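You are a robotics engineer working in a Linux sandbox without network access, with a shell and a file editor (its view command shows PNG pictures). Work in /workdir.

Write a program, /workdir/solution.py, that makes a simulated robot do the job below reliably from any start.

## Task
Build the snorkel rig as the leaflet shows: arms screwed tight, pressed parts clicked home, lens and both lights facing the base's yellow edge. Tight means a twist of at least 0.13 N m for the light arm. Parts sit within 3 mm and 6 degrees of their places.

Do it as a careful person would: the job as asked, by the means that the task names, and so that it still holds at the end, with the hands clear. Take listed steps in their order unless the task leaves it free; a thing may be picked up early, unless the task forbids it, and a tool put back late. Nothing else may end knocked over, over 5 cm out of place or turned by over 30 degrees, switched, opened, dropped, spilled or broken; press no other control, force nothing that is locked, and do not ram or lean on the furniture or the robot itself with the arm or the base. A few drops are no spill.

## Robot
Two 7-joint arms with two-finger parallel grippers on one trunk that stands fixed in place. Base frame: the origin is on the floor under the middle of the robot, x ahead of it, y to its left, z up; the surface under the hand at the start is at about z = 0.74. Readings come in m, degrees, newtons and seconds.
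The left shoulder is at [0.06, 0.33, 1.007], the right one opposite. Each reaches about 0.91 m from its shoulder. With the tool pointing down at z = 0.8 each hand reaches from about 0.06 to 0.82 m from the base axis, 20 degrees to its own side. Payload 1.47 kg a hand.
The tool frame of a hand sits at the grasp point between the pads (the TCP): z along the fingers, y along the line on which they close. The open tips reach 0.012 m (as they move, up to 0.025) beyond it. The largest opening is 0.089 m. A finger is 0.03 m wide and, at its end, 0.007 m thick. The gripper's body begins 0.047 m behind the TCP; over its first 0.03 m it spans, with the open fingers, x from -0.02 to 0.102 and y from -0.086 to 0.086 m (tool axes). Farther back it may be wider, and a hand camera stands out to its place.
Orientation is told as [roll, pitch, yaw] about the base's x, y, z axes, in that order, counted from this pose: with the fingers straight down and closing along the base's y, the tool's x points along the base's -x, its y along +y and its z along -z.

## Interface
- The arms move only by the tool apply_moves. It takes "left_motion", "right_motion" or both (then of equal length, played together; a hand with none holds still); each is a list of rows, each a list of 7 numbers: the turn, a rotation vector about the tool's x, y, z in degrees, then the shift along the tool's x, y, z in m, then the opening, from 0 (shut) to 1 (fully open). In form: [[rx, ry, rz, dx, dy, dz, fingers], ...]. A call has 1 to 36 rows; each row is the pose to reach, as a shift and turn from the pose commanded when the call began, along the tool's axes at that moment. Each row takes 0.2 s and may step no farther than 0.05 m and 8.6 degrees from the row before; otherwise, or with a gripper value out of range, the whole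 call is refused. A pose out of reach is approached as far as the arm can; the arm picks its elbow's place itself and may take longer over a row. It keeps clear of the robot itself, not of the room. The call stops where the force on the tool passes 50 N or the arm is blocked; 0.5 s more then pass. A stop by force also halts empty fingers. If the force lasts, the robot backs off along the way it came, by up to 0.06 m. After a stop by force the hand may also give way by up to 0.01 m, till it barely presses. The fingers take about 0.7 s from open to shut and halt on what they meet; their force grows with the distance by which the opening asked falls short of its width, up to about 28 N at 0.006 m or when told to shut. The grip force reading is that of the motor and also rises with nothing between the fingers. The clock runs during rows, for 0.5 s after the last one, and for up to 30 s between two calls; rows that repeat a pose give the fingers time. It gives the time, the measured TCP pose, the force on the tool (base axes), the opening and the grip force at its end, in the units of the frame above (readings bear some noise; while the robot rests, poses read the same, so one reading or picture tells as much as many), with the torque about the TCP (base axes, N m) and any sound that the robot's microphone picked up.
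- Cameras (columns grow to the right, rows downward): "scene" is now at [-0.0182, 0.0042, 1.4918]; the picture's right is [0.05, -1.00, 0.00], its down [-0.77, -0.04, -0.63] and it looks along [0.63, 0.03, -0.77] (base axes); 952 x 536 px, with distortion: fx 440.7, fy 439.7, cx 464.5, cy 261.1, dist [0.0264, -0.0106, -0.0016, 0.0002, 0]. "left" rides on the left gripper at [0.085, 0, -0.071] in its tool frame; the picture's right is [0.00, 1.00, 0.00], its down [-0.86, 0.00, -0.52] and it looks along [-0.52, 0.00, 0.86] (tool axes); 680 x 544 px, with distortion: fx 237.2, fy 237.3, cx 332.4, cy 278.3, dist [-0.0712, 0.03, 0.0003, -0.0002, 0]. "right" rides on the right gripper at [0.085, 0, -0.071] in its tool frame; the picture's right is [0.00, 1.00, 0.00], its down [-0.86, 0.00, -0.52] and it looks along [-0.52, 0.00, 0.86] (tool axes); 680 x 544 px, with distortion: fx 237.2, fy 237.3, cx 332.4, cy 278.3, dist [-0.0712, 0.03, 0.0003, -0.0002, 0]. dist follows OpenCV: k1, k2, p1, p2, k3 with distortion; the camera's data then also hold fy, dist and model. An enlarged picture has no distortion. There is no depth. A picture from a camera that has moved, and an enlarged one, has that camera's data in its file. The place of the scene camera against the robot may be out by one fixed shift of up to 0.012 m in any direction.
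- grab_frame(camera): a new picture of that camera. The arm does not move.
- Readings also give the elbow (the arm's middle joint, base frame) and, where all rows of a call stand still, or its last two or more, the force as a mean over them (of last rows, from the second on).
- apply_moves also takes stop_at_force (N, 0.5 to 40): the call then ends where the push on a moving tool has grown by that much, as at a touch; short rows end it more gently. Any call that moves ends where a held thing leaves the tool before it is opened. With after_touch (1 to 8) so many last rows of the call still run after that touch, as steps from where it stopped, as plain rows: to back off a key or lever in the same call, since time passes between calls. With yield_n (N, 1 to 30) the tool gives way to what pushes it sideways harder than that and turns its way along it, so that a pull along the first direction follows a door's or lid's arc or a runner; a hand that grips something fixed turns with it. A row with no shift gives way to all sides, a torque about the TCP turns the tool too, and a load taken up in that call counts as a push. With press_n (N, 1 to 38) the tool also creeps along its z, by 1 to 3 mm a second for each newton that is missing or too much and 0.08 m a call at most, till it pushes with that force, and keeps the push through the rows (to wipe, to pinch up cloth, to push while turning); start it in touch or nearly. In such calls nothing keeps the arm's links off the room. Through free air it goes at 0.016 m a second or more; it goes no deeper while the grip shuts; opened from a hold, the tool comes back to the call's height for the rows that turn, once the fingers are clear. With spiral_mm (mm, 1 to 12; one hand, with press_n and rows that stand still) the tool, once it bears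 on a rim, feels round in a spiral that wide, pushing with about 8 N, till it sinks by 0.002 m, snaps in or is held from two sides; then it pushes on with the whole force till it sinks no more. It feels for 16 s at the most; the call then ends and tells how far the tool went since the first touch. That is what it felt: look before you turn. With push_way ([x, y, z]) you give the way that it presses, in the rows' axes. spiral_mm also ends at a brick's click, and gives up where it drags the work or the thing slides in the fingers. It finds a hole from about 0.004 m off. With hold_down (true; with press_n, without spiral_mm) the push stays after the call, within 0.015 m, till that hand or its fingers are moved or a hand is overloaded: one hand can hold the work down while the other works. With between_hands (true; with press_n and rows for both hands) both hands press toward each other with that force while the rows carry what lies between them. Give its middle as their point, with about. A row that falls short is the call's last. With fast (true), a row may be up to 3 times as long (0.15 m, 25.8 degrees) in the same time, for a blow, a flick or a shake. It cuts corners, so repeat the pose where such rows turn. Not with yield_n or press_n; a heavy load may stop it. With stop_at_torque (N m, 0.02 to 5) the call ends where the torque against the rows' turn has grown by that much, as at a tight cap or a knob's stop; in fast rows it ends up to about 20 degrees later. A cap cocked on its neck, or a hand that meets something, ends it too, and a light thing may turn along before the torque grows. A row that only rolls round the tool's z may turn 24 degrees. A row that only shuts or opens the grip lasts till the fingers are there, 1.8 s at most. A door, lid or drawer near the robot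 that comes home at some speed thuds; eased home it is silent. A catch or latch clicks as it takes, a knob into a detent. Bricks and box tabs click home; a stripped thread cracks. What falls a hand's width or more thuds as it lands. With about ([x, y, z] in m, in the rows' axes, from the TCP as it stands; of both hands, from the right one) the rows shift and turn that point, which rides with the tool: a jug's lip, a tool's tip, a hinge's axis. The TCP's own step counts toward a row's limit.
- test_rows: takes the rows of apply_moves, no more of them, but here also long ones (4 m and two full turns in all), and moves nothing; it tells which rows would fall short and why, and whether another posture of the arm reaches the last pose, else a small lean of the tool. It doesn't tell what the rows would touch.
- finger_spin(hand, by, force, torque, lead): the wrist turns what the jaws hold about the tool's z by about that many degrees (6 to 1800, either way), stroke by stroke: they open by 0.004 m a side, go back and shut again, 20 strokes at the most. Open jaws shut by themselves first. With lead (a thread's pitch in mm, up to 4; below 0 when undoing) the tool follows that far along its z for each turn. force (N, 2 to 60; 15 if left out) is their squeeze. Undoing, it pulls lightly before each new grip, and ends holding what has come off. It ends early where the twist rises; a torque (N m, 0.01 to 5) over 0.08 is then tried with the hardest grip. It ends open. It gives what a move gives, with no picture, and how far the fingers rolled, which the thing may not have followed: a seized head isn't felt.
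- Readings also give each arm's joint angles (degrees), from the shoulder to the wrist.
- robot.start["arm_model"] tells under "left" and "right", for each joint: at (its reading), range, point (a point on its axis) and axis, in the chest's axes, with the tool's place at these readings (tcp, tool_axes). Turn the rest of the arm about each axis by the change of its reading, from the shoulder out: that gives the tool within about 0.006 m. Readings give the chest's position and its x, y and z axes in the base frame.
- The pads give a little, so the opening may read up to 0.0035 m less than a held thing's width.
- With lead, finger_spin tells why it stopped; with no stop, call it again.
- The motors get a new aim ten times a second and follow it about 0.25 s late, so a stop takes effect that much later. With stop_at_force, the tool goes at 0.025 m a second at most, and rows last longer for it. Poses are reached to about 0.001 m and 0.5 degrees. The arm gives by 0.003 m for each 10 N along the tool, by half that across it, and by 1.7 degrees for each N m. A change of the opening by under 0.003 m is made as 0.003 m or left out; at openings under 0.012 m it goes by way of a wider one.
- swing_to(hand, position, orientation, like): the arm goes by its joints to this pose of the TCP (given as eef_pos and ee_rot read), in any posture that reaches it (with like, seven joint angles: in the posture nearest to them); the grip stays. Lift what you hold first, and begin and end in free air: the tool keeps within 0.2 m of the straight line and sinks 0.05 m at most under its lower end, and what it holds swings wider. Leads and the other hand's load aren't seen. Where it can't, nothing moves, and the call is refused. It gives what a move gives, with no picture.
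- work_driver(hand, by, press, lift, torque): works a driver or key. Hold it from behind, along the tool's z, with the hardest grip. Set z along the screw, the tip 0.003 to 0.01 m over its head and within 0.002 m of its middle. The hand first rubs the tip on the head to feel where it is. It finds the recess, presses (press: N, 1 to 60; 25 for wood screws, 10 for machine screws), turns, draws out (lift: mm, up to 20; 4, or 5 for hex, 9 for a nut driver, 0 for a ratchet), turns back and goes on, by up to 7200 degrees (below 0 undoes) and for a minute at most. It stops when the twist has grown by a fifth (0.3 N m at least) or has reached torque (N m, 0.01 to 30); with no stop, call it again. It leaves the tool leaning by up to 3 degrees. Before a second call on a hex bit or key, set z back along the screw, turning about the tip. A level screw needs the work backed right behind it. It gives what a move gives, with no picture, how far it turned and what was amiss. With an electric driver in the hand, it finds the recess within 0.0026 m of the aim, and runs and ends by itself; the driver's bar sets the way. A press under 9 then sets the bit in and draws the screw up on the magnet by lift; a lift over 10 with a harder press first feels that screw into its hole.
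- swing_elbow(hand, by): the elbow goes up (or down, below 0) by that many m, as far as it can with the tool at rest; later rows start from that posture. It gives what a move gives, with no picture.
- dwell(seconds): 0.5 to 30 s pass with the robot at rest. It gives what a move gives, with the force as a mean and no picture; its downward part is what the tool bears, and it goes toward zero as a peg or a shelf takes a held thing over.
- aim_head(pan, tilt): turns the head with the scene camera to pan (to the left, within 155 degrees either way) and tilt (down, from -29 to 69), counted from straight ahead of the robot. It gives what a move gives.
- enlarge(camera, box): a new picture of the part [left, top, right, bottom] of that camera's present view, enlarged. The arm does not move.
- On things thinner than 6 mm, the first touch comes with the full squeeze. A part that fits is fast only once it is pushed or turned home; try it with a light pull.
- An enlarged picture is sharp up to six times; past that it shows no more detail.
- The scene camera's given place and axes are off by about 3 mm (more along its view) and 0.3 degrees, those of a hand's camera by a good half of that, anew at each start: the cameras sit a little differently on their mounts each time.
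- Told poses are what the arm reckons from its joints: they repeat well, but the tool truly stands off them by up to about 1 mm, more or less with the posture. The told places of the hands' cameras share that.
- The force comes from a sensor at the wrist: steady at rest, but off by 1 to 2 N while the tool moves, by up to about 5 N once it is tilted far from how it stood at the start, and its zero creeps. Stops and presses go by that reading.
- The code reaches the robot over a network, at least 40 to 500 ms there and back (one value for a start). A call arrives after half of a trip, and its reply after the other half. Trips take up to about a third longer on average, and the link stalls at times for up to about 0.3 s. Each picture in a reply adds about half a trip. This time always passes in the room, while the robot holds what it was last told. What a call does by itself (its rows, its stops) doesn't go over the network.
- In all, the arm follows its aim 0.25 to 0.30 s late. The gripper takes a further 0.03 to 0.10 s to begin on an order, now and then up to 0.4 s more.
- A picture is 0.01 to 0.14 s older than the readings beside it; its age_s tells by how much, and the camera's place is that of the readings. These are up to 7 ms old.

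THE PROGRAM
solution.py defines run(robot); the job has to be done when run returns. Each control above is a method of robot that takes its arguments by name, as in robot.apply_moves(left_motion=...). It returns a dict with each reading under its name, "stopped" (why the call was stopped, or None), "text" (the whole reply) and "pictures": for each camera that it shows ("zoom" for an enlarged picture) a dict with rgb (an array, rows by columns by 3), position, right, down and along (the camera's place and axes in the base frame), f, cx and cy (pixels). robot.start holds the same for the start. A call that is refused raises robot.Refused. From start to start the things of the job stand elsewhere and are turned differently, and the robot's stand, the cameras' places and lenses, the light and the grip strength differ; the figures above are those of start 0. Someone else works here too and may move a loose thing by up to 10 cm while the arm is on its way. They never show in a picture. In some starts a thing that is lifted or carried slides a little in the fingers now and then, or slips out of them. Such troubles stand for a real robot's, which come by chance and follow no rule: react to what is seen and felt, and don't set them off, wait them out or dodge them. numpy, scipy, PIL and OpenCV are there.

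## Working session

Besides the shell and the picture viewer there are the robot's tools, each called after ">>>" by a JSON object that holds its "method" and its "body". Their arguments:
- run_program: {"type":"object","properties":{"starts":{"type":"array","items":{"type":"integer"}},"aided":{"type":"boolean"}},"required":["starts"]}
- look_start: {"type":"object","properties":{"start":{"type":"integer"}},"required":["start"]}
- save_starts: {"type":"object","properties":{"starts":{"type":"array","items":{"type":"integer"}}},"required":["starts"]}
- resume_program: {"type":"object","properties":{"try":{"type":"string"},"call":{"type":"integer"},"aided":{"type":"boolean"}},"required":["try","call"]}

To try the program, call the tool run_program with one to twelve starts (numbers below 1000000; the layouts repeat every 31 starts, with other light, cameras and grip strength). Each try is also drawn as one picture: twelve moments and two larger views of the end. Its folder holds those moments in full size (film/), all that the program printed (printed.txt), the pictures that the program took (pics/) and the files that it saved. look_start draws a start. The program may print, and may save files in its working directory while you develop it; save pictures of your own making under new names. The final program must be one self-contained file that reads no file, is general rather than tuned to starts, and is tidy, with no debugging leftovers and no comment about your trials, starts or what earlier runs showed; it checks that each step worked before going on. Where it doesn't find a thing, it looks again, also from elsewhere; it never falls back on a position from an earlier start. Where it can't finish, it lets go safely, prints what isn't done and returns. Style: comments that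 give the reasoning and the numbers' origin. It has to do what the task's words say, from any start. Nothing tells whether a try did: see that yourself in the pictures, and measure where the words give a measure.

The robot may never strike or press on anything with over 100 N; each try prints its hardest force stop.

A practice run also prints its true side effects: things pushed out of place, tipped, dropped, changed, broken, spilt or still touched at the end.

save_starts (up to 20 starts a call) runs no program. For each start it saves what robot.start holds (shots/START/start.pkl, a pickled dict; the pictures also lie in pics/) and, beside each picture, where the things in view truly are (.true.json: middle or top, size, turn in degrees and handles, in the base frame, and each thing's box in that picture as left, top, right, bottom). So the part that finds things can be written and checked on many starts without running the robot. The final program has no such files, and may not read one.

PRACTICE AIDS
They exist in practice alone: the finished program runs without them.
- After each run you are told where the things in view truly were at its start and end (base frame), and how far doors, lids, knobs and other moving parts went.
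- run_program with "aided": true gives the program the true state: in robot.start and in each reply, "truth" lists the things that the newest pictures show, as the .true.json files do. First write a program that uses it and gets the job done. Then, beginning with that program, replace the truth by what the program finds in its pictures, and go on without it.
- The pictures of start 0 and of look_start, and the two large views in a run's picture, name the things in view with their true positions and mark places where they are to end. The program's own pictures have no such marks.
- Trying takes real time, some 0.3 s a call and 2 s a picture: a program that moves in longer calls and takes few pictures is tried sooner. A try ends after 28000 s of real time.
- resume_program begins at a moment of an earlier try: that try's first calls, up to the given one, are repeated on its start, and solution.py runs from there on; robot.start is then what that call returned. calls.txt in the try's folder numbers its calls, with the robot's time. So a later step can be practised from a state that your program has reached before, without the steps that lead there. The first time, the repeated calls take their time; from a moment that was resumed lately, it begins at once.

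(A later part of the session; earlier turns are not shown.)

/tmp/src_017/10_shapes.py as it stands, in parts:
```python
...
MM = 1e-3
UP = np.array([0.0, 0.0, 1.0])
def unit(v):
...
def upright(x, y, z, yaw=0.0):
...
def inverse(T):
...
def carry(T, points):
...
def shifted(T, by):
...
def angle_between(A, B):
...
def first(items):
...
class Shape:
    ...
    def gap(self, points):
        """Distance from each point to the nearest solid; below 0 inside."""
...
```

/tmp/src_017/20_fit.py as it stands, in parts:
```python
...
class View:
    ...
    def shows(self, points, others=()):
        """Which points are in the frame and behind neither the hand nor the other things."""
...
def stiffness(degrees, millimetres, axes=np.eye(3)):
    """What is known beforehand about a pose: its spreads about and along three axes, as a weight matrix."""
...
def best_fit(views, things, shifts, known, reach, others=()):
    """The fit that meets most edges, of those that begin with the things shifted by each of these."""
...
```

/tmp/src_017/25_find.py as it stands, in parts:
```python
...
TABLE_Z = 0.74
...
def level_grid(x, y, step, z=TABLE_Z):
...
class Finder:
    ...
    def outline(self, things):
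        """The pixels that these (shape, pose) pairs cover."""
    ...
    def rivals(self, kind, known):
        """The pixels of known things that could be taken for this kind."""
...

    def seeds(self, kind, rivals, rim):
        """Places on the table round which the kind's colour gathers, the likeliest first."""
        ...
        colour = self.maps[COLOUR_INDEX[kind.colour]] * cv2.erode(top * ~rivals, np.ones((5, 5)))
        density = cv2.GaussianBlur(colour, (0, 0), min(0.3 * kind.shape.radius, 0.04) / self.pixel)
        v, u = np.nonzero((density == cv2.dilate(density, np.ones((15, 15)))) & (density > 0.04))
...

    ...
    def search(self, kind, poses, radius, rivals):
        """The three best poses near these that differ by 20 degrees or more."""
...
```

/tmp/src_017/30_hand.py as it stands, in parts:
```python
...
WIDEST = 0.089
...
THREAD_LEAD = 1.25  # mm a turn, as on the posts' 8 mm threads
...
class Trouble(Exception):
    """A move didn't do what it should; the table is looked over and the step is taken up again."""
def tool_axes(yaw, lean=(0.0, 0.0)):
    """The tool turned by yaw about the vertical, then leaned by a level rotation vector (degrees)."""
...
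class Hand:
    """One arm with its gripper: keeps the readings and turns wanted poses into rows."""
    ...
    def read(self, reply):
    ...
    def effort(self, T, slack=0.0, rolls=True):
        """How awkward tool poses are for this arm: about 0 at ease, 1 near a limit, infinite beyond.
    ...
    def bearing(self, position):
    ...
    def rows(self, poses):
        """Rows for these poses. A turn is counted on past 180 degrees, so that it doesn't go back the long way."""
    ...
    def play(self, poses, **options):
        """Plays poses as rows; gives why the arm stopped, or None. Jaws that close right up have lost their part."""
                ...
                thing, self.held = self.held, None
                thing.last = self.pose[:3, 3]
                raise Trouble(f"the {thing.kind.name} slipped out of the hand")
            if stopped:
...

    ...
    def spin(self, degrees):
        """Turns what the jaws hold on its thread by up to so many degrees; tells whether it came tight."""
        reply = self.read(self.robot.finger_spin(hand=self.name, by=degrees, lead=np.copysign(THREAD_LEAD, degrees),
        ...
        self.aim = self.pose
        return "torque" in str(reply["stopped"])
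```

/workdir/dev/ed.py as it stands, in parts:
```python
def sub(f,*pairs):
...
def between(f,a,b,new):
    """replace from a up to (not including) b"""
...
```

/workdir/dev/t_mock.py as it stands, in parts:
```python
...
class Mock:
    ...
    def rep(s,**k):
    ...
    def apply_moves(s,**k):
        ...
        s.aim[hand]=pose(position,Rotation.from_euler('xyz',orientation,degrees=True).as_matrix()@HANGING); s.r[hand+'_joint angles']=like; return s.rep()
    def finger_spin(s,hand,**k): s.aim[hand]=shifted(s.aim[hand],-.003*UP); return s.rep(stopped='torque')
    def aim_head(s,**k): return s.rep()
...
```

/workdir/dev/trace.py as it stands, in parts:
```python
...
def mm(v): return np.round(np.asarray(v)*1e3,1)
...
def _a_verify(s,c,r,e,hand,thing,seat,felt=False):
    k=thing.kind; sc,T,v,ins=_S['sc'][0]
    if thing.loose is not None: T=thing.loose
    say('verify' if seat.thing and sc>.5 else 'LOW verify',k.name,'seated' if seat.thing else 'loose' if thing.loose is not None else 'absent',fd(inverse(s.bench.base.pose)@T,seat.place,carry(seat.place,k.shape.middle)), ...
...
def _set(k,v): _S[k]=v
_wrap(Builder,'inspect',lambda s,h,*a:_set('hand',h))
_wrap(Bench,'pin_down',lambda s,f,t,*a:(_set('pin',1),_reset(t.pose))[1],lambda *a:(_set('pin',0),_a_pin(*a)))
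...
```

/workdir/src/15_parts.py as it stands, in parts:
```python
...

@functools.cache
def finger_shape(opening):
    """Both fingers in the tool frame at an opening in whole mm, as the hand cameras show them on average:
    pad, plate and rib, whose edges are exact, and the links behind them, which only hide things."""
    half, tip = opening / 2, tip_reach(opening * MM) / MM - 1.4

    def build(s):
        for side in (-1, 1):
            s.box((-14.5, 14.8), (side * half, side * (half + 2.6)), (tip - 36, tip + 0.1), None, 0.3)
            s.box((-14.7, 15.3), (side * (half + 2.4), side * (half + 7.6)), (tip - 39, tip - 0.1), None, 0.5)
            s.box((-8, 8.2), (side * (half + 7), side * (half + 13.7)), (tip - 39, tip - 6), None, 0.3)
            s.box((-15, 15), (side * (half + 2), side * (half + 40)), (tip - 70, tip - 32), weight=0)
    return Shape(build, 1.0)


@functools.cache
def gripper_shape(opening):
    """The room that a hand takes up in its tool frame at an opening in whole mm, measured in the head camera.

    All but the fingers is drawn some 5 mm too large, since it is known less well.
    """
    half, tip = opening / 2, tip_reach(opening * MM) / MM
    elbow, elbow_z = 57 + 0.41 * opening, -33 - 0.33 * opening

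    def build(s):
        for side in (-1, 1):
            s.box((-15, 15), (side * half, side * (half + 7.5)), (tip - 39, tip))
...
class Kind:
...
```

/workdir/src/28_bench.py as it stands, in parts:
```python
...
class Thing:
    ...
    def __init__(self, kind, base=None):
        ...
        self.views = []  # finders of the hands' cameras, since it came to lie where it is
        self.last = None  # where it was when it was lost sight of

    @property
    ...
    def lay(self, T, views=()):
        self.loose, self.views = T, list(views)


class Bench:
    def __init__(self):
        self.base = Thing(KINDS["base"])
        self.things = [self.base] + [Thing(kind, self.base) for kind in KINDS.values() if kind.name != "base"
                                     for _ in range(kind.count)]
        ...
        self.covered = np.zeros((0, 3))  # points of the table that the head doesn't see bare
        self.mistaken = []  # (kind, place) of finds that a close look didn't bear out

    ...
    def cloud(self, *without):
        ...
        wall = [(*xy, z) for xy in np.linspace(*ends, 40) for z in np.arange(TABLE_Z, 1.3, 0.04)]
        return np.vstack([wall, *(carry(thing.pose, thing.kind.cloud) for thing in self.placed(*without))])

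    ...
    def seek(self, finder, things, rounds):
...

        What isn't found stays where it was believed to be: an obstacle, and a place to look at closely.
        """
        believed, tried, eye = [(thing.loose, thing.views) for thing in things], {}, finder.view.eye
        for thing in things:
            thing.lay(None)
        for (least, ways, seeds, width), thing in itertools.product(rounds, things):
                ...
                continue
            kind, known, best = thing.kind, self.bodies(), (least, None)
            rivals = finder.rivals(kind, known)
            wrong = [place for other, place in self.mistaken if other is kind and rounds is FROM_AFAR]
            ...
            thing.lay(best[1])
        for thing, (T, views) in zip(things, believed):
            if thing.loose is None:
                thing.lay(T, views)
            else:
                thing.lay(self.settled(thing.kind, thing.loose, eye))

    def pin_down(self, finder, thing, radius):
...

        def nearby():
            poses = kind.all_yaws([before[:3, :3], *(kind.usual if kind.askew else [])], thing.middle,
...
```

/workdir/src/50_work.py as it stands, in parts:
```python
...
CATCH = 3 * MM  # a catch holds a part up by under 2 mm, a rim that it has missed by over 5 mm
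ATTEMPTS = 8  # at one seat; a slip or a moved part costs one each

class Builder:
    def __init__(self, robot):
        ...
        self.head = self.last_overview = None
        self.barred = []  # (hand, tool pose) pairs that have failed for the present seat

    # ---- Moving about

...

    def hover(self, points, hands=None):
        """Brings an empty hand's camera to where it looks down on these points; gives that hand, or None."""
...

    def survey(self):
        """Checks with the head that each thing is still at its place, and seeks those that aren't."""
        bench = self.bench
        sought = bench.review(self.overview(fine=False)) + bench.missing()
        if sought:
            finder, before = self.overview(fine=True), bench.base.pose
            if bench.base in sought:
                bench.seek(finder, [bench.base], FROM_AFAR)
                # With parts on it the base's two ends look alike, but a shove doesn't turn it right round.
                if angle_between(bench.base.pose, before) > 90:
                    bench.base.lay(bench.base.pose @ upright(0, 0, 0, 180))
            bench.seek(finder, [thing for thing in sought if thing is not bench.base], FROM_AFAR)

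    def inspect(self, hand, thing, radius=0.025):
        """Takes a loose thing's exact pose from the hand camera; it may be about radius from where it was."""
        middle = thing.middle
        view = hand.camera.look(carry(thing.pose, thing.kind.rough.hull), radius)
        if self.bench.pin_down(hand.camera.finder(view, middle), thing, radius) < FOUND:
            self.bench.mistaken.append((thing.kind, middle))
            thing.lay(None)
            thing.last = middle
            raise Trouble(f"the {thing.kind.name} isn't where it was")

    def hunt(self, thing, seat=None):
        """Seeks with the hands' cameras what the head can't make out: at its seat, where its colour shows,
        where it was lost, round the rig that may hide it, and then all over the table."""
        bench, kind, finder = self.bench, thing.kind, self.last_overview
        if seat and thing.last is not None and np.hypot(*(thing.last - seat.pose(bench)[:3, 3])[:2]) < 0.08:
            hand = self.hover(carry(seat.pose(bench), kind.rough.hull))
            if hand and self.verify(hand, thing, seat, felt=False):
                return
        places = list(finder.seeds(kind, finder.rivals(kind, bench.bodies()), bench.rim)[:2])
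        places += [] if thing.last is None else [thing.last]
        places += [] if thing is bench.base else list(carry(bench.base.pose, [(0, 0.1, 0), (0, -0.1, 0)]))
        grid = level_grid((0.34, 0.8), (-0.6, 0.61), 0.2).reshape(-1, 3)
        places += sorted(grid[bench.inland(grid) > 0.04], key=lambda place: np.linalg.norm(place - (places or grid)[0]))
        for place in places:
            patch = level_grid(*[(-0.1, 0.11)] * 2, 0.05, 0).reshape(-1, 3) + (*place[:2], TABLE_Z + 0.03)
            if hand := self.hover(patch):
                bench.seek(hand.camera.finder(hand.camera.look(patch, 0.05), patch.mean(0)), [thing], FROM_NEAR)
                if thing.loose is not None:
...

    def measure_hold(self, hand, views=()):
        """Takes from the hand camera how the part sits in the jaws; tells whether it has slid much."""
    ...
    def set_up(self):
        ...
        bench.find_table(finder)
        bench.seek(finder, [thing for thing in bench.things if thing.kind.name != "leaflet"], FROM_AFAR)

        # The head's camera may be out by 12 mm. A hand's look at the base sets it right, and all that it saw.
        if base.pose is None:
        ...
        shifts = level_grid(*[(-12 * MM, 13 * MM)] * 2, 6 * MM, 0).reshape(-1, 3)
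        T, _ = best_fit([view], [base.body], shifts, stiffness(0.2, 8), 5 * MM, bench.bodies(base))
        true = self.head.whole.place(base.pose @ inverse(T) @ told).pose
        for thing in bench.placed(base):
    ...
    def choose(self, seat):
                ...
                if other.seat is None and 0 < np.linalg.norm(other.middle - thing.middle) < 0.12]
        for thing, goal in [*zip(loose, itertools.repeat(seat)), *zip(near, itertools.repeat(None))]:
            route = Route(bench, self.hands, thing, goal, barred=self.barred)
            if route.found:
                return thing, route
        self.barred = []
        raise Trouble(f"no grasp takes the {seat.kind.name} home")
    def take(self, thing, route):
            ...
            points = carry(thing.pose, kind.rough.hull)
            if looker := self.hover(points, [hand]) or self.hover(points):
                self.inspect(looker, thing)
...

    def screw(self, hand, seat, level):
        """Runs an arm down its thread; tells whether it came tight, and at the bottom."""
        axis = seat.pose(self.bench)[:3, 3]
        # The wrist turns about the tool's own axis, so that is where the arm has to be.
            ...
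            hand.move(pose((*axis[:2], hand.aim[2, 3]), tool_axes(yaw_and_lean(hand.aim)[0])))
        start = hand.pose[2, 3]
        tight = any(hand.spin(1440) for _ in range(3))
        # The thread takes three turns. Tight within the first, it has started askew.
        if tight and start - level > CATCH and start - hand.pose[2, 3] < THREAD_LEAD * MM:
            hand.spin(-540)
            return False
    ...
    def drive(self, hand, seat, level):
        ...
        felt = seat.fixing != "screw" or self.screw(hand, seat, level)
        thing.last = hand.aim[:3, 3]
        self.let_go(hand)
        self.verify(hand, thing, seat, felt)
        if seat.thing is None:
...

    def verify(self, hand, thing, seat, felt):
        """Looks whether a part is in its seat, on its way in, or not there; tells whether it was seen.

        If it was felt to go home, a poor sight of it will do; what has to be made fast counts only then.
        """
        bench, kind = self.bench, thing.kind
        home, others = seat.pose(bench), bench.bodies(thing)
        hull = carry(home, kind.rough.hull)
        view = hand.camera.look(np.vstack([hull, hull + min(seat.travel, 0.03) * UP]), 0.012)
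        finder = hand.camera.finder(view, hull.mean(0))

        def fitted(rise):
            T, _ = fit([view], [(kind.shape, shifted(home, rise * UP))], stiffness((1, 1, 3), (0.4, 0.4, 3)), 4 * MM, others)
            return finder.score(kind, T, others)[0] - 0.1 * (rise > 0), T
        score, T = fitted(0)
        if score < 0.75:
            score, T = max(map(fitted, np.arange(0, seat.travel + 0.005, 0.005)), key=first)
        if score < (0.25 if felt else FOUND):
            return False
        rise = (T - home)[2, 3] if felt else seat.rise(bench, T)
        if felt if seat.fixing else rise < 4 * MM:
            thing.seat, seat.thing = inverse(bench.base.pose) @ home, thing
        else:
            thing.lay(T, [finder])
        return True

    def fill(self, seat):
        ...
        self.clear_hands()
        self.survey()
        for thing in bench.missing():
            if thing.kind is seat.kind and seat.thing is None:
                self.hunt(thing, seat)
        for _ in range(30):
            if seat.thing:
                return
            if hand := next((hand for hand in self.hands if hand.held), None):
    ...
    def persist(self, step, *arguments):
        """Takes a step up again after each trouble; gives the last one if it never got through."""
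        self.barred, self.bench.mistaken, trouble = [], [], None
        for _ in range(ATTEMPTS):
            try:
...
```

```bash
cd /workdir && cat > /tmp/e.py <<'EOF'
exec(open('/workdir/dev/ed.py').read())
f='src/25_find.py'
between(f,'    def seeds(self, kind, rivals, rim):','        density = ','''    def top(self, rim):
        """The pixels of the table top, short of its rim by some 8 mm."""
        mask = np.zeros(self.size[::-1], np.uint8)
        border = np.vstack([np.linspace(a, b, 40) for a, b in zip(rim, np.roll(rim, 1, 0))])
        border = np.clip(self.place(np.c_[border, np.full(len(border), TABLE_Z)]), -3000, 3000)
        cv2.fillConvexPoly(mask, cv2.convexHull(border.astype(np.int32)), 1)
        return cv2.erode(mask, np.ones((9, 9))) > 0

    def strays(self, known, rim):
        """For each patch on the table that no known thing explains, largest first, the room that it may fill."""
        explained = cv2.dilate(self.outline([*known, *self.view.blockers]).astype(np.uint8), np.ones((7, 7))) > 0
        odd = ((self.table < 0.5) & self.top(rim) & ~explained).astype(np.uint8)
        count, labels = cv2.connectedComponents(cv2.morphologyEx(odd, cv2.MORPH_OPEN, np.ones((5, 5))))
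        grid = level_grid(*zip(rim.min(0), rim.max(0)), 6 * MM).reshape(-1, 3)

        def label(points):
            u, v = np.clip(self.place(points).round().astype(int), 0, self.size - 1).T
            return labels[v, u]
        feet = label(grid)
        columns = {n: np.vstack([grid[feet == n] + z * UP for z in np.arange(0, 0.09, 6 * MM)]) for n in set(feet) - {0}}
        return sorted((points[label(points) == n] for n, points in columns.items()), key=len, reverse=True)

    def seeds(self, kind, rivals, rim):
        """Places on the table round which the kind's colour gathers, the likeliest first."""
        colour = self.maps[COLOUR_INDEX[kind.colour]] * self.top(rim) * cv2.erode(np.uint8(~rivals), np.ones((5, 5)))
''')
sub(f,'count, labels = cv2','_, labels = cv2')
f='src/28_bench.py'
sub(f,'''        self.last = None  # where it was when it was lost sight of
''','''        self.last = None  # its likeliest pose while it is lost
''','''        self.loose, self.views = T, list(views)
''','''        self.loose, self.views = T, list(views)
        if T is not None:
            self.last = None

    def lose(self, last):
        self.loose, self.views, self.last = None, [], last
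''','''        self.mistaken = []''','''        self.strays = []  # point clouds of what the head sees there and can't name
        self.mistaken = []''',
'''        return np.vstack([wall, *(carry(thing.pose, thing.kind.cloud) for thing in self.placed(*without))])''',
'''        lost = [carry(thing.last, thing.kind.cloud) for thing in self.missing() if thing.last is not None]
        known = [carry(thing.pose, thing.kind.cloud) for thing in self.placed(*without)]
        return np.vstack([wall, *known, *lost, *self.strays])''',
'''        What isn't found stays where it was believed to be: an obstacle, and a place to look at closely.
        """
        believed, tried, eye = [(thing.loose, thing.views) for thing in things], {}, finder.view.eye
''','''        What isn't found stays where it was believed to be: an obstacle, and a place to look at closely.
        From afar it takes a good score to overrule what a hand's camera has seen.
        """
        believed, tried, eye = {thing: (thing.loose, thing.views) for thing in things}, {}, finder.view.eye
''','''            kind, known, best = thing.kind, self.bodies(), (least, None)
''','''            kind, known = thing.kind, self.bodies()
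            best = (max(least, 0.75) if believed[thing][1] and rounds is FROM_AFAR else least, None)
''','''        for thing, (T, views) in zip(things, believed):
            if thing.loose is None:
                thing.lay(T, views)
            else:
                thing.lay(self.settled(thing.kind, thing.loose, eye))
''','''        for thing, (T, views) in believed.items():
            if thing.loose is not None:
                thing.lay(self.settled(thing.kind, thing.loose, eye))
            elif T is not None and not (thing.kind.count > 1 and self.clashes(thing.kind, T)):
                thing.lay(T, views)
''')
between(f,'        def nearby():',None,'''        @functools.cache
        def nearby():
            poses = kind.all_yaws([before[:3, :3], *(kind.usual if kind.askew else [])], carry(before, kind.shape.middle),
                                  carry(before, kind.shape.hull)[:, 2].min())
            return [before, *finder.search(kind, poses, radius, finder.rivals(kind, others))]

        @functools.cache
        def otherwise():
            self.seek(finder, [thing], FROM_NEAR)
            return [before if thing.pose is None else thing.pose]

        def sought(views):
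            best = climbed([before], views) if len(views) > 1 else (-1, before, [])
            for starts in (nearby, otherwise):
                if best[0] < sure:
                    found = climbed(starts(), views)
                    best = found if found[0] > best[0] + 0.08 else best
            return best

        # Earlier views tell what one alone can't, but count only as long as the thing hasn't moved.
        score, T, views = sought([finder, *thing.views[:2]])
        if score < FOUND and len(views) > 1:
            score, T, views = sought([finder])
        thing.lay(kind.nearest_alike(T, before), views)
        return score
''')
f='src/30_hand.py'
sub(f,'''                thing.last = self.pose[:3, 3]
''','''                hanging = self.pose @ self.hold
                thing.lose(thing.kind.lying(hanging[:3, :3], *carry(hanging, thing.kind.shape.middle)[:2], TABLE_Z))
''','''by up to so many degrees; tells whether it came tight."""''','''by up to so many degrees; gives whether it came tight, and how far it went."""''',
'''        return "torque" in str(reply["stopped"])''','''        return "torque" in str(reply["stopped"]), reply["fingers rolled"]''')
f='src/50_work.py'
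sub(f,'ATTEMPTS = 8 ','ATTEMPTS = 12 ','''        self.barred = []  # (hand, tool pose) pairs that have failed for the present seat
''','''        self.barred = []  # (hand, tool pose) pairs that have failed for the present seat
        self.subject = None  # the thing that was last chosen for that seat
''')
between(f,'    def hover(self','        roomy = ','''    def hover(self, points, earlier=(), hands=None):
        """Brings an empty hand's camera to where it looks down on these points; gives that hand, or None.

        It likes to be 55 degrees away from the earlier views, which may take a slanting one.
        """
        middle, cloud = points.mean(0), self.bench.cloud()
        tall = [body for body in self.bench.bodies() if body[0].gap(carry(inverse(body[1]), [middle])) > 0.01]
        options = []
        for hand, roll, height, nearer, ahead in itertools.product(
                hands or self.hands, range(-120, 121, 30), (0.1, 0.16, 0.24), (0, 0.06, 0.12), (-0.04, 0.04)[:1 + bool(earlier)]):
            axes = tool_axes(hand.bearing(middle) + 180 + roll)
            inward = unit((hand.shoulder - middle) * (1, 1, 0))
            T = pose(middle + height * UP + ahead * axes[:, 0] + nearer * inward, axes)
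            if np.isfinite(hand.effort(T)):
                frame = hand.camera.frame(T)
                unseen = 1 - frame.shows(points[::max(1, len(points) // 40)], tall).mean()
                alike = max([np.cos(np.radians(55)), *(unit(frame.eye - middle) @ unit(each.view.eye - middle) for each in earlier)])
                options.append((hand.effort(T) + 8 * (height + nearer) + 4 * unseen + 6 * alike, hand, T))
''')
between(f,'    def survey(self):','    def measure_hold','''    def survey(self):
        """Checks with the head that each thing is still at its place, and seeks those that aren't."""
        bench = self.bench
        sought = bench.review(self.overview(fine=False)) + bench.missing()
        if sought:
            finder, before = self.overview(fine=True), bench.base.pose
            if bench.base in sought:
                bench.seek(finder, [bench.base], FROM_AFAR)
                # With parts on it the base's two ends look alike, but a shove doesn't turn it right round.
                if angle_between(bench.base.pose, before) > 90:
                    bench.base.lay(bench.base.pose @ upright(0, 0, 0, 180))
            bench.seek(finder, [thing for thing in sought if thing is not bench.base], FROM_AFAR)
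        self.note_strays()

    def note_strays(self):
        self.bench.strays = self.last_overview.strays(self.bench.bodies(), self.bench.rim)

    def examine(self, hand, thing, radius=0.025):
        """Takes a loose thing's exact pose from the hand camera, about radius from where it was; gives its score."""
        view = hand.camera.look(carry(thing.pose, thing.kind.rough.hull), radius)
        return self.bench.pin_down(hand.camera.finder(view, thing.middle), thing, radius)

    def give_up_on(self, thing, believed):
        self.bench.mistaken.append((thing.kind, carry(believed, thing.kind.shape.middle)))
        thing.lose(believed)

    def inspect(self, hand, thing, radius=0.025):
        believed = thing.pose
        if self.examine(hand, thing, radius) < FOUND:
            self.give_up_on(thing, believed)
            raise Trouble(f"the {thing.kind.name} isn't where it was")

    def study(self, thing):
        """Looks at a loose thing till views from two sides agree, since one alone can suit a wrong pose;
        tells whether it is there."""
        believed, score = thing.pose, FOUND
        for _ in range(3):
            if len(thing.views) < 2 and (hand := self.hover(carry(thing.pose, thing.kind.rough.hull), thing.views)):
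                score = self.examine(hand, thing)
        if score < FOUND:
            self.give_up_on(thing, believed)
        self.note_strays()
        return score >= FOUND

    def hunt(self, thing, seat=None):
        """Seeks with the hands' cameras what the head can't make out: at its seat, at odd patches, where it
        was lost, where its colour shows, round the rig that may hide it, and then all over the table."""
        bench, kind, finder, last = self.bench, thing.kind, self.last_overview, thing.last
        if seat and last is not None and np.hypot(*(last - seat.pose(bench))[:2, 3]) < 0.08:
            hand = self.hover(carry(seat.pose(bench), kind.rough.hull))
            if hand and self.verify(hand, thing, seat, felt=False):
                return self.note_strays()
        places = [points.mean(0) for points in bench.strays[:2] if len(points) > 20]
        places += [] if last is None else [carry(last, kind.shape.middle)]
        places += finder.seeds(kind, finder.rivals(kind, bench.bodies()), bench.rim)[:2]
        places += [] if thing is bench.base else list(carry(bench.base.pose, [(0, 0.1, 0), (0, -0.1, 0)]))
        grid = level_grid((0.34, 0.8), (-0.6, 0.61), 0.2).reshape(-1, 3)
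        places += sorted(grid[bench.inland(grid) > 0.04], key=lambda place: np.linalg.norm(place - (places or grid)[0]))
        for place in places:
            patch = level_grid(*[(-0.1, 0.11)] * 2, 0.05, 0).reshape(-1, 3) + (*place[:2], TABLE_Z + 0.03)
            if hand := self.hover(patch):
                close = hand.camera.finder(hand.camera.look(patch, 0.05), patch.mean(0))
                bench.seek(close, [thing], FROM_NEAR)
                if thing.loose is not None:
                    thing.views = [close]
                    if self.study(thing):
                        return
                    thing.last = last
        raise Trouble(f"the {kind.name} is nowhere to be seen")

''')
sub(f,'''        T, _ = best_fit([view], [base.body], shifts, stiffness(0.2, 8), 5 * MM, bench.bodies(base))
''','''        T, met = best_fit([view], [base.body], shifts, stiffness(0.2, 8), 5 * MM, bench.bodies(base))
        if met < 0.55:
            raise Trouble("the base has been moved")
''','''        bench.seek(finder, [thing for thing in bench.things if thing.kind.name != "leaflet"], FROM_AFAR)
''','''        bench.seek(finder, [thing for thing in bench.things if thing.kind.name != "leaflet"], FROM_AFAR)
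        self.note_strays()
''','''        for thing, goal in [*zip(loose, itertools.repeat(seat)), *zip(near, itertools.repeat(None))]:
            route = Route(bench, self.hands, thing, goal, barred=self.barred)
            if route.found:
                return thing, route
''','''        # Neighbours are moved only once the part itself has been studied, in case it was misjudged.
        others = near if loose and len(loose[0].views) > 1 else []
        for thing, goal in [*zip(loose, itertools.repeat(seat)), *zip(others, itertools.repeat(None))]:
            route = Route(bench, self.hands, thing, goal, barred=self.barred)
            if route.found:
                self.subject = thing
                return thing, route
        self.subject = loose[0] if loose else None
''','self.hover(points, [hand]) or','self.hover(points, hands=[hand]) or',
'''    def screw(self, hand, seat, level):
        """Runs an arm down its thread; tells whether it came tight, and at the bottom."""
''','''    def screw(self, hand, seat, level):
        """Runs an arm down its thread; tells whether it came tight, and at the bottom."""
''','''        start = hand.pose[2, 3]
        tight = any(hand.spin(1440) for _ in range(3))
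        # The thread takes three turns. Tight within the first, it has started askew.
        if tight and start - level > CATCH and start - hand.pose[2, 3] < THREAD_LEAD * MM:
''','''        fresh, tight, turned = hand.pose[2, 3] - level > CATCH, False, 0
        for _ in range(3):
            if not tight:
                tight, rolled = hand.spin(1440)
                turned += rolled
        # The thread takes three turns. Tight within the first, it has started askew.
        if fresh and tight and turned < 360:
''','''        thing.last = hand.aim[:3, 3]
        self.let_go(hand)
''','''        thing.lose(shifted(seat.pose(self.bench), np.clip(hand.pose[2, 3] - level, 0, seat.travel) * UP))
        self.let_go(hand)
''')
between(f,'    def verify(self','        if score < (0.25','''    def verify(self, hand, thing, seat, felt):
        """Looks whether a part is in its seat, on its way in, or not there; tells whether it was seen.

        Unless it is plainly home it is also looked at from another side. If it was felt to go home,
        a poor sight of it will do; what has to be made fast counts only then.
        """
        bench, kind, finders = self.bench, thing.kind, []
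        home, others = seat.pose(bench), bench.bodies(thing)
        hull = carry(home, kind.rough.hull)
        points = np.vstack([hull, hull + min(seat.travel, 0.03) * UP])

        def fitted(rise):
            T, _ = fit([finder.view for finder in finders], [(kind.shape, shifted(home, rise * UP))],
                       stiffness((1, 1, 3), (0.4, 0.4, 3)), 4 * MM, others)
            return np.mean([finder.score(kind, T, others)[0] for finder in finders]) - 0.1 * (rise > 0), T

        while hand:
            finders.insert(0, hand.camera.finder(hand.camera.look(points, 0.012), hull.mean(0)))
            score, T = fitted(0)
            if score < 0.75:
                score, T = max(map(fitted, np.arange(0, seat.travel + 0.005, 0.005)), key=first)
            plain = score > FOUND and (T - home)[2, 3] < 4 * MM
            hand = None if plain or len(finders) > 1 else self.hover(points, finders)
''')
sub(f,'''            thing.lay(T, [finder])
        return True''','''            thing.lay(T, finders)
        return True''','''        self.survey()
        for thing in bench.missing():
''','''        self.survey()
        # After a failed attempt, how the part lies is not taken on trust.
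        if self.subject and self.subject.loose is not None:
            self.subject.views = []
            self.study(self.subject)
        for thing in bench.missing():
''','''        self.barred, self.bench.mistaken, trouble = [], [], None
''','''        self.barred, self.bench.mistaken, self.subject, trouble = [], [], None, None
''')
EOF
python3 /tmp/e.py; grep -n "mistaken\|\.last\b" src/*.py | cut -c1-170
```

```text
src/28_bench.py:30:        self.last = None  # its likeliest pose while it is lost
src/28_bench.py:49:            self.last = None
src/28_bench.py:52:        self.loose, self.views, self.last = None, [], last
src/28_bench.py:63:        self.mistaken = []  # (kind, place) of finds that a close look didn't bear out
src/28_bench.py:110:        lost = [carry(thing.last, thing.kind.cloud) for thing in self.missing() if thing.last is not None]
src/28_bench.py:193:            wrong = [place for other, place in self.mistaken if other is kind and rounds is FROM_AFAR]
src/50_work.py:105:        self.bench.mistaken.append((thing.kind, carry(believed, thing.kind.shape.middle)))
src/50_work.py:129:        bench, kind, finder, last = self.bench, thing.kind, self.last_overview, thing.last
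src/50_work.py:149:                    thing.last = last
src/50_work.py:552:        self.barred, self.bench.mistaken, self.subject, trouble = [], [], None, None
```

```bash
cd /workdir && cat > /tmp/e.py <<'EOF'
exec(open('/workdir/dev/ed.py').read())
sub('src/50_work.py','''    def note_strays(self):
        self.bench.strays = self.last_overview.strays(self.bench.bodies(), self.bench.rim)
''','''    def note_strays(self):
        """While a part is missing, any odd patch in the last overview may be it, and is kept clear of."""
        bench = self.bench
        bench.strays = self.last_overview.strays(bench.bodies(), bench.rim) if bench.missing() else []
''')
sub('src/30_hand.py','reply["fingers rolled"]','reply.get("fingers rolled", 0)')
sub('dev/t_mock.py',"return s.rep(stopped='torque')","return s.rep(stopped='torque',**{'fingers rolled':1080})")
sub('dev/trace.py',"_wrap(Builder,'inspect',","_wrap(Builder,'study',lambda s,t:say('STUDY',t.kind.name))\n_wrap(Builder,'note_strays',None,lambda s,*a:s.bench.strays and say('strays',[(len(p),mm(p.mean(0)).round().tolist()) for p in s.bench.strays[:5]]))\n_wrap(Builder,'examine',",
"""    k=thing.kind; sc,T,v,ins=_S['sc'][0]
""","""    k=thing.kind; sc,T,v,ins=_S['sc'][0]; vs=_S['fit'][0]
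    if len(vs)>1: say('LOW second look',np.round([x[0] for x in _S['sc']],2),_draw(vs[0],[(k.shape,T)],'ver2_'+k.name))
""")
EOF
python3 /tmp/e.py
cat > dev/x_drop.py <<'EOF'
# dev only: opens the jaws in mid-carry
_follow=Hand.follow; _D=dict(rng=None,done=set())
def _dropper(s,poses):
    b=_S['b']
    if _D['rng'] is None: _D['rng']=np.random.default_rng(int(abs(sum(s.robot.start['left_joint angles']))*10)+DROP_SEED)
    if s.held and len(poses)>=4 and id(s.held) not in _D['done']:
        _D['done'].add(id(s.held)); rng=_D['rng']
        if rng.random()<DROP_P.get(s.held.kind.name,DROP_P['*']):
            k=rng.integers(0,min(len(poses)-2,30)); ps=poses[:k+4]; rows=s.rows(ps)
            for r in rows[k:]: r[6]=min(1,(s.width+.008)/WIDEST)
            say('DROP',s.held.kind.name,'at',ft(poses[k]),f'{k}/{len(poses)}')
            s.read(s.robot.apply_moves(**{f'{s.name}_motion':rows})); s.aim=ps[-1]; s.play([s.aim])
    return _follow(s,poses)
Hand.follow=_dropper
EOF
cat dev/mkexp.py; python3 dev/t_mock.py runs/017_start9/cases/001_survey.pkl; python3 dev/t_seek.py runs/017_start12/cases/001_survey.pkl runs/017_start5/cases/001_survey.pkl
```

```text
import sys; sys.path.insert(0,'/workdir/dev')
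import core
extra=''.join(open(f).read()+'\n' for f in sys.argv[2:])
open('/workdir/solution.py','w').write(core.source(sys.argv[1])+'\n'+extra)
  route arm 0.2s l10(0.3)d42w16 l10(0.2)d42w16 r0(0.2)d42w16 r0(0.2)d42w16
The snorkel rig is built.
runs/017_start9/cases/001_survey.pkl robot time 645 cpu 28 seated 17
runs/017_start12/cases/001_survey.pkl 25.9 light:0.74 rest:0.00 camera:0.64 housing:0.60
    med [13.6 -5.8  0. ] bar:[  9.   1. -10.],2,4 housing:[-4.  1. -0.],-0,0
    half 0.53 0.9 doubtful []  3881 [[0.32, 0.18], [0.32, -0.08], [0.32, -0.22], [0.38, -0.3], [0.36, -0.4], [0.3, 0.02]]
runs/017_start5/cases/001_survey.pkl 17.2 camera:0.71 housing:0.63
    med [  8.9 -10.    0. ] lid:[ 2. -4. -0.],-0,0 light:[-6.  1.  7.],0,-28
    half 0.53 1.0 doubtful []  3299 [[0.34, 0.26], [0.34, 0.36], [0.34, -0.44], [0.3, 0.16], [0.4, 0.44], [0.6, 0.4]]
```

```bash
cd /workdir && dev/mk && rm -rf /tmp/src_018 && cp -r src /tmp/src_018
```

```text
UNDEFINED self in top
UNDEFINED rim in top
UNDEFINED mask in top
UNDEFINED border in top
UNDEFINED b in top
```

>>> {"method": "run_program", "body": {"starts": [3,5,10,11,12], "aided": true}}

```text
start 3: the program ran to its end; ended at 626 s after 295 calls; force stops 0; side effects: none; picture: runs/018_start3/film.png
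truly, at the start (base frame, m): rig base middle [0.465, 0.172, 0.797], turned 178.0 degrees; white dive camera middle [0.768, -0.225, 0.766], turned -141.0 degrees; anti-fog cartridge middle [0.573, -0.364, 0.766], turned -95.0 degrees; dive filter middle [0.616, -0.247, 0.78], turned -77.0 degrees; bridge bar middle [0.799, 0.028, 0.762], turned -82.0 degrees; blue grip middle [0.613, 0.049, 0.782], turned -116.0 degrees; orange float middle [0.923, 0.396, 0.761], turned 18.0 degrees; orange float middle [0.734, 0.235, 0.761], turned 117.0 degrees; blue grip middle [0.429, 0.333, 0.782], turned -86.0 degrees; orange float middle [0.706, -0.337, 0.761], turned -88.0 degrees; orange float middle [0.472, -0.332, 0.761], turned -28.0 degrees; dive housing middle [0.445, 0.006, 0.761], turned -9.0 degrees; housing lid middle [0.605, -0.085, 0.753], turned 78.0 degrees; bubble level middle [0.7, -0.067, 0.748], turned -37.0 degrees; light arm middle [0.738, 0.511, 0.809], turned -66.0 degrees; dive light middle [0.676, 0.394, 0.767], turned -146.0 degrees
truly, at the end (base frame, m): rig base middle [0.465, 0.172, 0.797], turned 178.0 degrees; white dive camera middle [0.472, 0.171, 0.781], turned 177.0 degrees; anti-fog cartridge middle [0.432, 0.172, 0.781], turned 178.0 degrees; dive filter middle [0.516, 0.027, 0.758], turned 144.0 degrees; bridge bar middle [0.799, 0.028, 0.762], turned -82.0 degrees; blue grip middle [0.401, -0.02, 0.782], turned -131.0 degrees; orange float middle [0.923, 0.396, 0.761], turned 18.0 degrees; orange float middle [0.734, 0.235, 0.761], turned 117.0 degrees; blue grip middle [0.429, 0.333, 0.782], turned -86.0 degrees; orange float middle [0.706, -0.337, 0.761], turned -88.0 degrees; orange float middle [0.472, -0.332, 0.761], turned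 -28.0 degrees; dive housing middle [0.465, 0.177, 0.772], turned 178.0 degrees; housing lid middle [0.465, 0.171, 0.8], turned -3.0 degrees; bubble level middle [0.7, -0.067, 0.748], turned -37.0 degrees; light arm middle [0.738, 0.511, 0.809], turned -66.0 degrees; dive light middle [0.676, 0.394, 0.767], turned -146.0 degrees
Stopped: no grasp takes the filter home. Not mounted: filter, grip, grip, bar, arm, arm, float, float, float, float, level, light, light

start 5: the program ran to its end; ended at 1052 s after 512 calls; force stops 0; side effects: none; picture: runs/018_start5/film.png
truly, at the start (base frame, m): rig base middle [0.452, -0.114, 0.797], turned -179.0 degrees; white dive camera middle [0.553, -0.214, 0.766], turned -115.0 degrees; anti-fog cartridge middle [0.463, -0.447, 0.766], turned -77.0 degrees; dive filter middle [0.706, -0.362, 0.78], turned -85.0 degrees; bridge bar middle [0.439, 0.061, 0.748], turned -179.0 degrees; blue grip middle [0.459, 0.349, 0.782], turned -141.0 degrees; orange float middle [0.673, 0.062, 0.761], turned 57.0 degrees; orange float middle [0.814, 0.125, 0.761], turned 34.0 degrees; blue grip middle [0.622, -0.089, 0.782], turned 82.0 degrees; orange float middle [0.699, -0.266, 0.761], turned 123.0 degrees; orange float middle [0.553, -0.385, 0.761], turned -102.0 degrees; dive housing middle [0.357, -0.269, 0.761], turned 37.0 degrees; housing lid middle [0.718, -0.501, 0.753], turned 167.0 degrees; bubble level middle [0.623, -0.279, 0.748], turned 176.0 degrees; light arm middle [0.691, 0.261, 0.809], turned -89.0 degrees; dive light middle [0.412, 0.148, 0.755], turned -171.0 degrees
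truly, at the end (base frame, m): rig base middle [0.45, -0.113, 0.797], turned -179.0 degrees; white dive camera middle [0.458, -0.114, 0.781], turned -179.0 degrees; anti-fog cartridge middle [0.416, -0.115, 0.781], turned 1.0 degrees; dive filter middle [0.457, -0.088, 0.788], turned 1.0 degrees; bridge bar middle [0.45, -0.114, 0.844], turned -180.0 degrees; blue grip middle [0.349, -0.115, 0.793], turned 159.0 degrees; orange float middle [0.55, -0.114, 0.881], turned 43.0 degrees; orange float middle [0.349, -0.116, 0.923], turned 6.0 degrees; blue grip middle [0.55, -0.114, 0.793], turned 83.0 degrees; orange float middle [0.55, -0.114, 0.923], turned 123.0 degrees; orange float middle [0.349, -0.116, 0.881], turned -71.0 degrees; dive housing middle [0.45, -0.108, 0.772], turned -179.0 degrees; housing lid middle [0.45, -0.114, 0.8], turned -179.0 degrees; bubble level middle [0.45, -0.114, 0.853], turned -154.0 degrees; light arm middle [0.35, -0.116, 0.901], turned -163.0 degrees; dive light middle [0.55, -0.113, 0.97], turned -180.0 degrees
The snorkel rig is built.

start 10: the program ran to its end; ended at 518 s after 128 calls; force stops 0; side effects: none; picture: runs/018_start10/film.png
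truly, at the start (base frame, m): rig base middle [0.466, -0.015, 0.797], turned 58.0 degrees; white dive camera middle [0.531, -0.551, 0.766], turned 124.0 degrees; anti-fog cartridge middle [0.381, -0.405, 0.766], turned -55.0 degrees; dive filter middle [0.674, -0.309, 0.78], turned -86.0 degrees; bridge bar middle [0.686, 0.0, 0.759], turned 77.0 degrees; blue grip middle [0.581, 0.439, 0.782], turned 174.0 degrees; orange float middle [0.677, 0.164, 0.761], turned 55.0 degrees; orange float middle [0.836, 0.202, 0.761], turned -55.0 degrees; blue grip middle [0.662, 0.241, 0.782], turned -71.0 degrees; orange float middle [0.682, -0.449, 0.761], turned 103.0 degrees; orange float middle [0.294, -0.223, 0.761], turned -54.0 degrees; dive housing middle [0.694, -0.186, 0.761], turned 125.0 degrees; housing lid middle [0.477, -0.216, 0.753], turned 58.0 degrees; bubble level middle [0.753, -0.364, 0.748], turned 112.0 degrees; light arm middle [0.546, 0.309, 0.809], turned -108.0 degrees; dive light middle [0.335, 0.241, 0.755], turned -140.0 degrees
truly, at the end (base frame, m): rig base middle [0.466, -0.015, 0.797], turned 58.0 degrees; white dive camera middle [0.531, -0.551, 0.766], turned 124.0 degrees; anti-fog cartridge middle [0.381, -0.405, 0.766], turned -55.0 degrees; dive filter middle [0.674, -0.309, 0.78], turned -86.0 degrees; bridge bar middle [0.686, 0.0, 0.759], turned 77.0 degrees; blue grip middle [0.581, 0.439, 0.782], turned 174.0 degrees; orange float middle [0.677, 0.164, 0.761], turned 55.0 degrees; orange float middle [0.836, 0.202, 0.761], turned -55.0 degrees; blue grip middle [0.662, 0.241, 0.782], turned -71.0 degrees; orange float middle [0.682, -0.449, 0.761], turned 103.0 degrees; orange float middle [0.294, -0.223, 0.761], turned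 -54.0 degrees; dive housing middle [0.694, -0.186, 0.761], turned 125.0 degrees; housing lid middle [0.477, -0.216, 0.753], turned 58.0 degrees; bubble level middle [0.753, -0.364, 0.748], turned 112.0 degrees; light arm middle [0.546, 0.309, 0.809], turned -108.0 degrees; dive light middle [0.335, 0.241, 0.755], turned -140.0 degrees
Stopped: the base has been moved. Not mounted: housing, cartridge, camera, lid, filter, grip, grip, bar, arm, arm, float, float, float, float, level, light, light

start 11: the program ran to its end; ended at 1104 s after 521 calls; force stops 0; side effects: none; picture: runs/018_start11/film.png
truly, at the start (base frame, m): rig base middle [0.568, -0.046, 0.797], turned -95.0 degrees; white dive camera middle [0.31, -0.354, 0.766], turned -139.0 degrees; anti-fog cartridge middle [0.556, -0.47, 0.766], turned -56.0 degrees; dive filter middle [0.633, -0.433, 0.78], turned -93.0 degrees; bridge bar middle [0.696, 0.012, 0.759], turned -72.0 degrees; blue grip middle [0.47, 0.005, 0.782], turned 127.0 degrees; orange float middle [0.352, 0.015, 0.761], turned -67.0 degrees; orange float middle [0.755, 0.206, 0.761], turned 16.0 degrees; blue grip middle [0.386, 0.186, 0.782], turned 124.0 degrees; orange float middle [0.576, -0.289, 0.761], turned 29.0 degrees; orange float middle [0.738, -0.382, 0.761], turned 6.0 degrees; dive housing middle [0.426, -0.291, 0.761], turned -148.0 degrees; housing lid middle [0.407, -0.058, 0.753], turned -3.0 degrees; bubble level middle [0.607, -0.522, 0.748], turned 29.0 degrees; light arm middle [0.65, 0.301, 0.809], turned -93.0 degrees; dive light middle [0.413, 0.102, 0.755], turned -40.0 degrees
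truly, at the end (base frame, m): rig base middle [0.564, -0.046, 0.797], turned -94.0 degrees; white dive camera middle [0.566, -0.038, 0.781], turned -94.0 degrees; anti-fog cartridge middle [0.563, -0.079, 0.781], turned 87.0 degrees; dive filter middle [0.539, -0.036, 0.788], turned 86.0 degrees; bridge bar middle [0.565, -0.046, 0.844], turned -94.0 degrees; blue grip middle [0.572, 0.053, 0.793], turned 138.0 degrees; orange float middle [0.572, 0.054, 0.881], turned -56.0 degrees; orange float middle [0.572, 0.053, 0.923], turned -2.0 degrees; blue grip middle [0.558, -0.146, 0.793], turned 74.0 degrees; orange float middle [0.559, -0.146, 0.881], turned 56.0 degrees; orange float middle [0.559, -0.146, 0.923], turned 33.0 degrees; dive housing middle [0.558, -0.046, 0.772], turned -94.0 degrees; housing lid middle [0.565, -0.046, 0.8], turned 86.0 degrees; bubble level middle [0.565, -0.046, 0.853], turned 70.0 degrees; light arm middle [0.558, -0.146, 0.901], turned 172.0 degrees; dive light middle [0.572, 0.053, 0.97], turned -95.0 degrees
The snorkel rig is built.

start 12: the program ran to its end; ended at 1276 s after 609 calls; force stops 0; side effects: none; picture: runs/018_start12/film.png
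truly, at the start (base frame, m): rig base middle [0.491, 0.064, 0.797], turned 9.0 degrees; white dive camera middle [0.728, -0.317, 0.766], turned -131.0 degrees; anti-fog cartridge middle [0.465, -0.357, 0.766], turned -35.0 degrees; dive filter middle [0.549, -0.269, 0.78], turned -106.0 degrees; bridge bar middle [0.694, 0.111, 0.762], turned -91.0 degrees; blue grip middle [0.633, 0.546, 0.782], turned 164.0 degrees; orange float middle [0.447, 0.211, 0.761], turned 12.0 degrees; orange float middle [0.712, 0.418, 0.761], turned -105.0 degrees; blue grip middle [0.558, 0.22, 0.782], turned -32.0 degrees; orange float middle [0.577, -0.399, 0.761], turned -93.0 degrees; orange float middle [0.674, -0.135, 0.761], turned -11.0 degrees; dive housing middle [0.445, -0.134, 0.761], turned 38.0 degrees; housing lid middle [0.586, -0.057, 0.753], turned 17.0 degrees; bubble level middle [0.616, -0.333, 0.748], turned 32.0 degrees; light arm middle [0.546, 0.372, 0.809], turned -103.0 degrees; dive light middle [0.615, 0.315, 0.755], turned -179.0 degrees
truly, at the end (base frame, m): rig base middle [0.491, 0.065, 0.797], turned 9.0 degrees; white dive camera middle [0.483, 0.066, 0.781], turned 8.0 degrees; anti-fog cartridge middle [0.523, 0.071, 0.781], turned 8.0 degrees; dive filter middle [0.487, 0.039, 0.788], turned -172.0 degrees; bridge bar middle [0.49, 0.066, 0.844], turned 8.0 degrees; blue grip middle [0.59, 0.081, 0.793], turned 127.0 degrees; orange float middle [0.392, 0.052, 0.881], turned -9.0 degrees; orange float middle [0.392, 0.052, 0.923], turned -157.0 degrees; blue grip middle [0.392, 0.052, 0.793], turned -53.0 degrees; orange float middle [0.589, 0.081, 0.923], turned -40.0 degrees; orange float middle [0.59, 0.081, 0.881], turned 12.0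 degrees; dive housing middle [0.492, 0.06, 0.772], turned 8.0 degrees; housing lid middle [0.491, 0.066, 0.8], turned 8.0 degrees; bubble level middle [0.49, 0.066, 0.853], turned 71.0 degrees; light arm middle [0.59, 0.081, 0.901], turned -140.0 degrees; dive light middle [0.392, 0.052, 0.97], turned 7.0 degrees
The snorkel rig is built.
```

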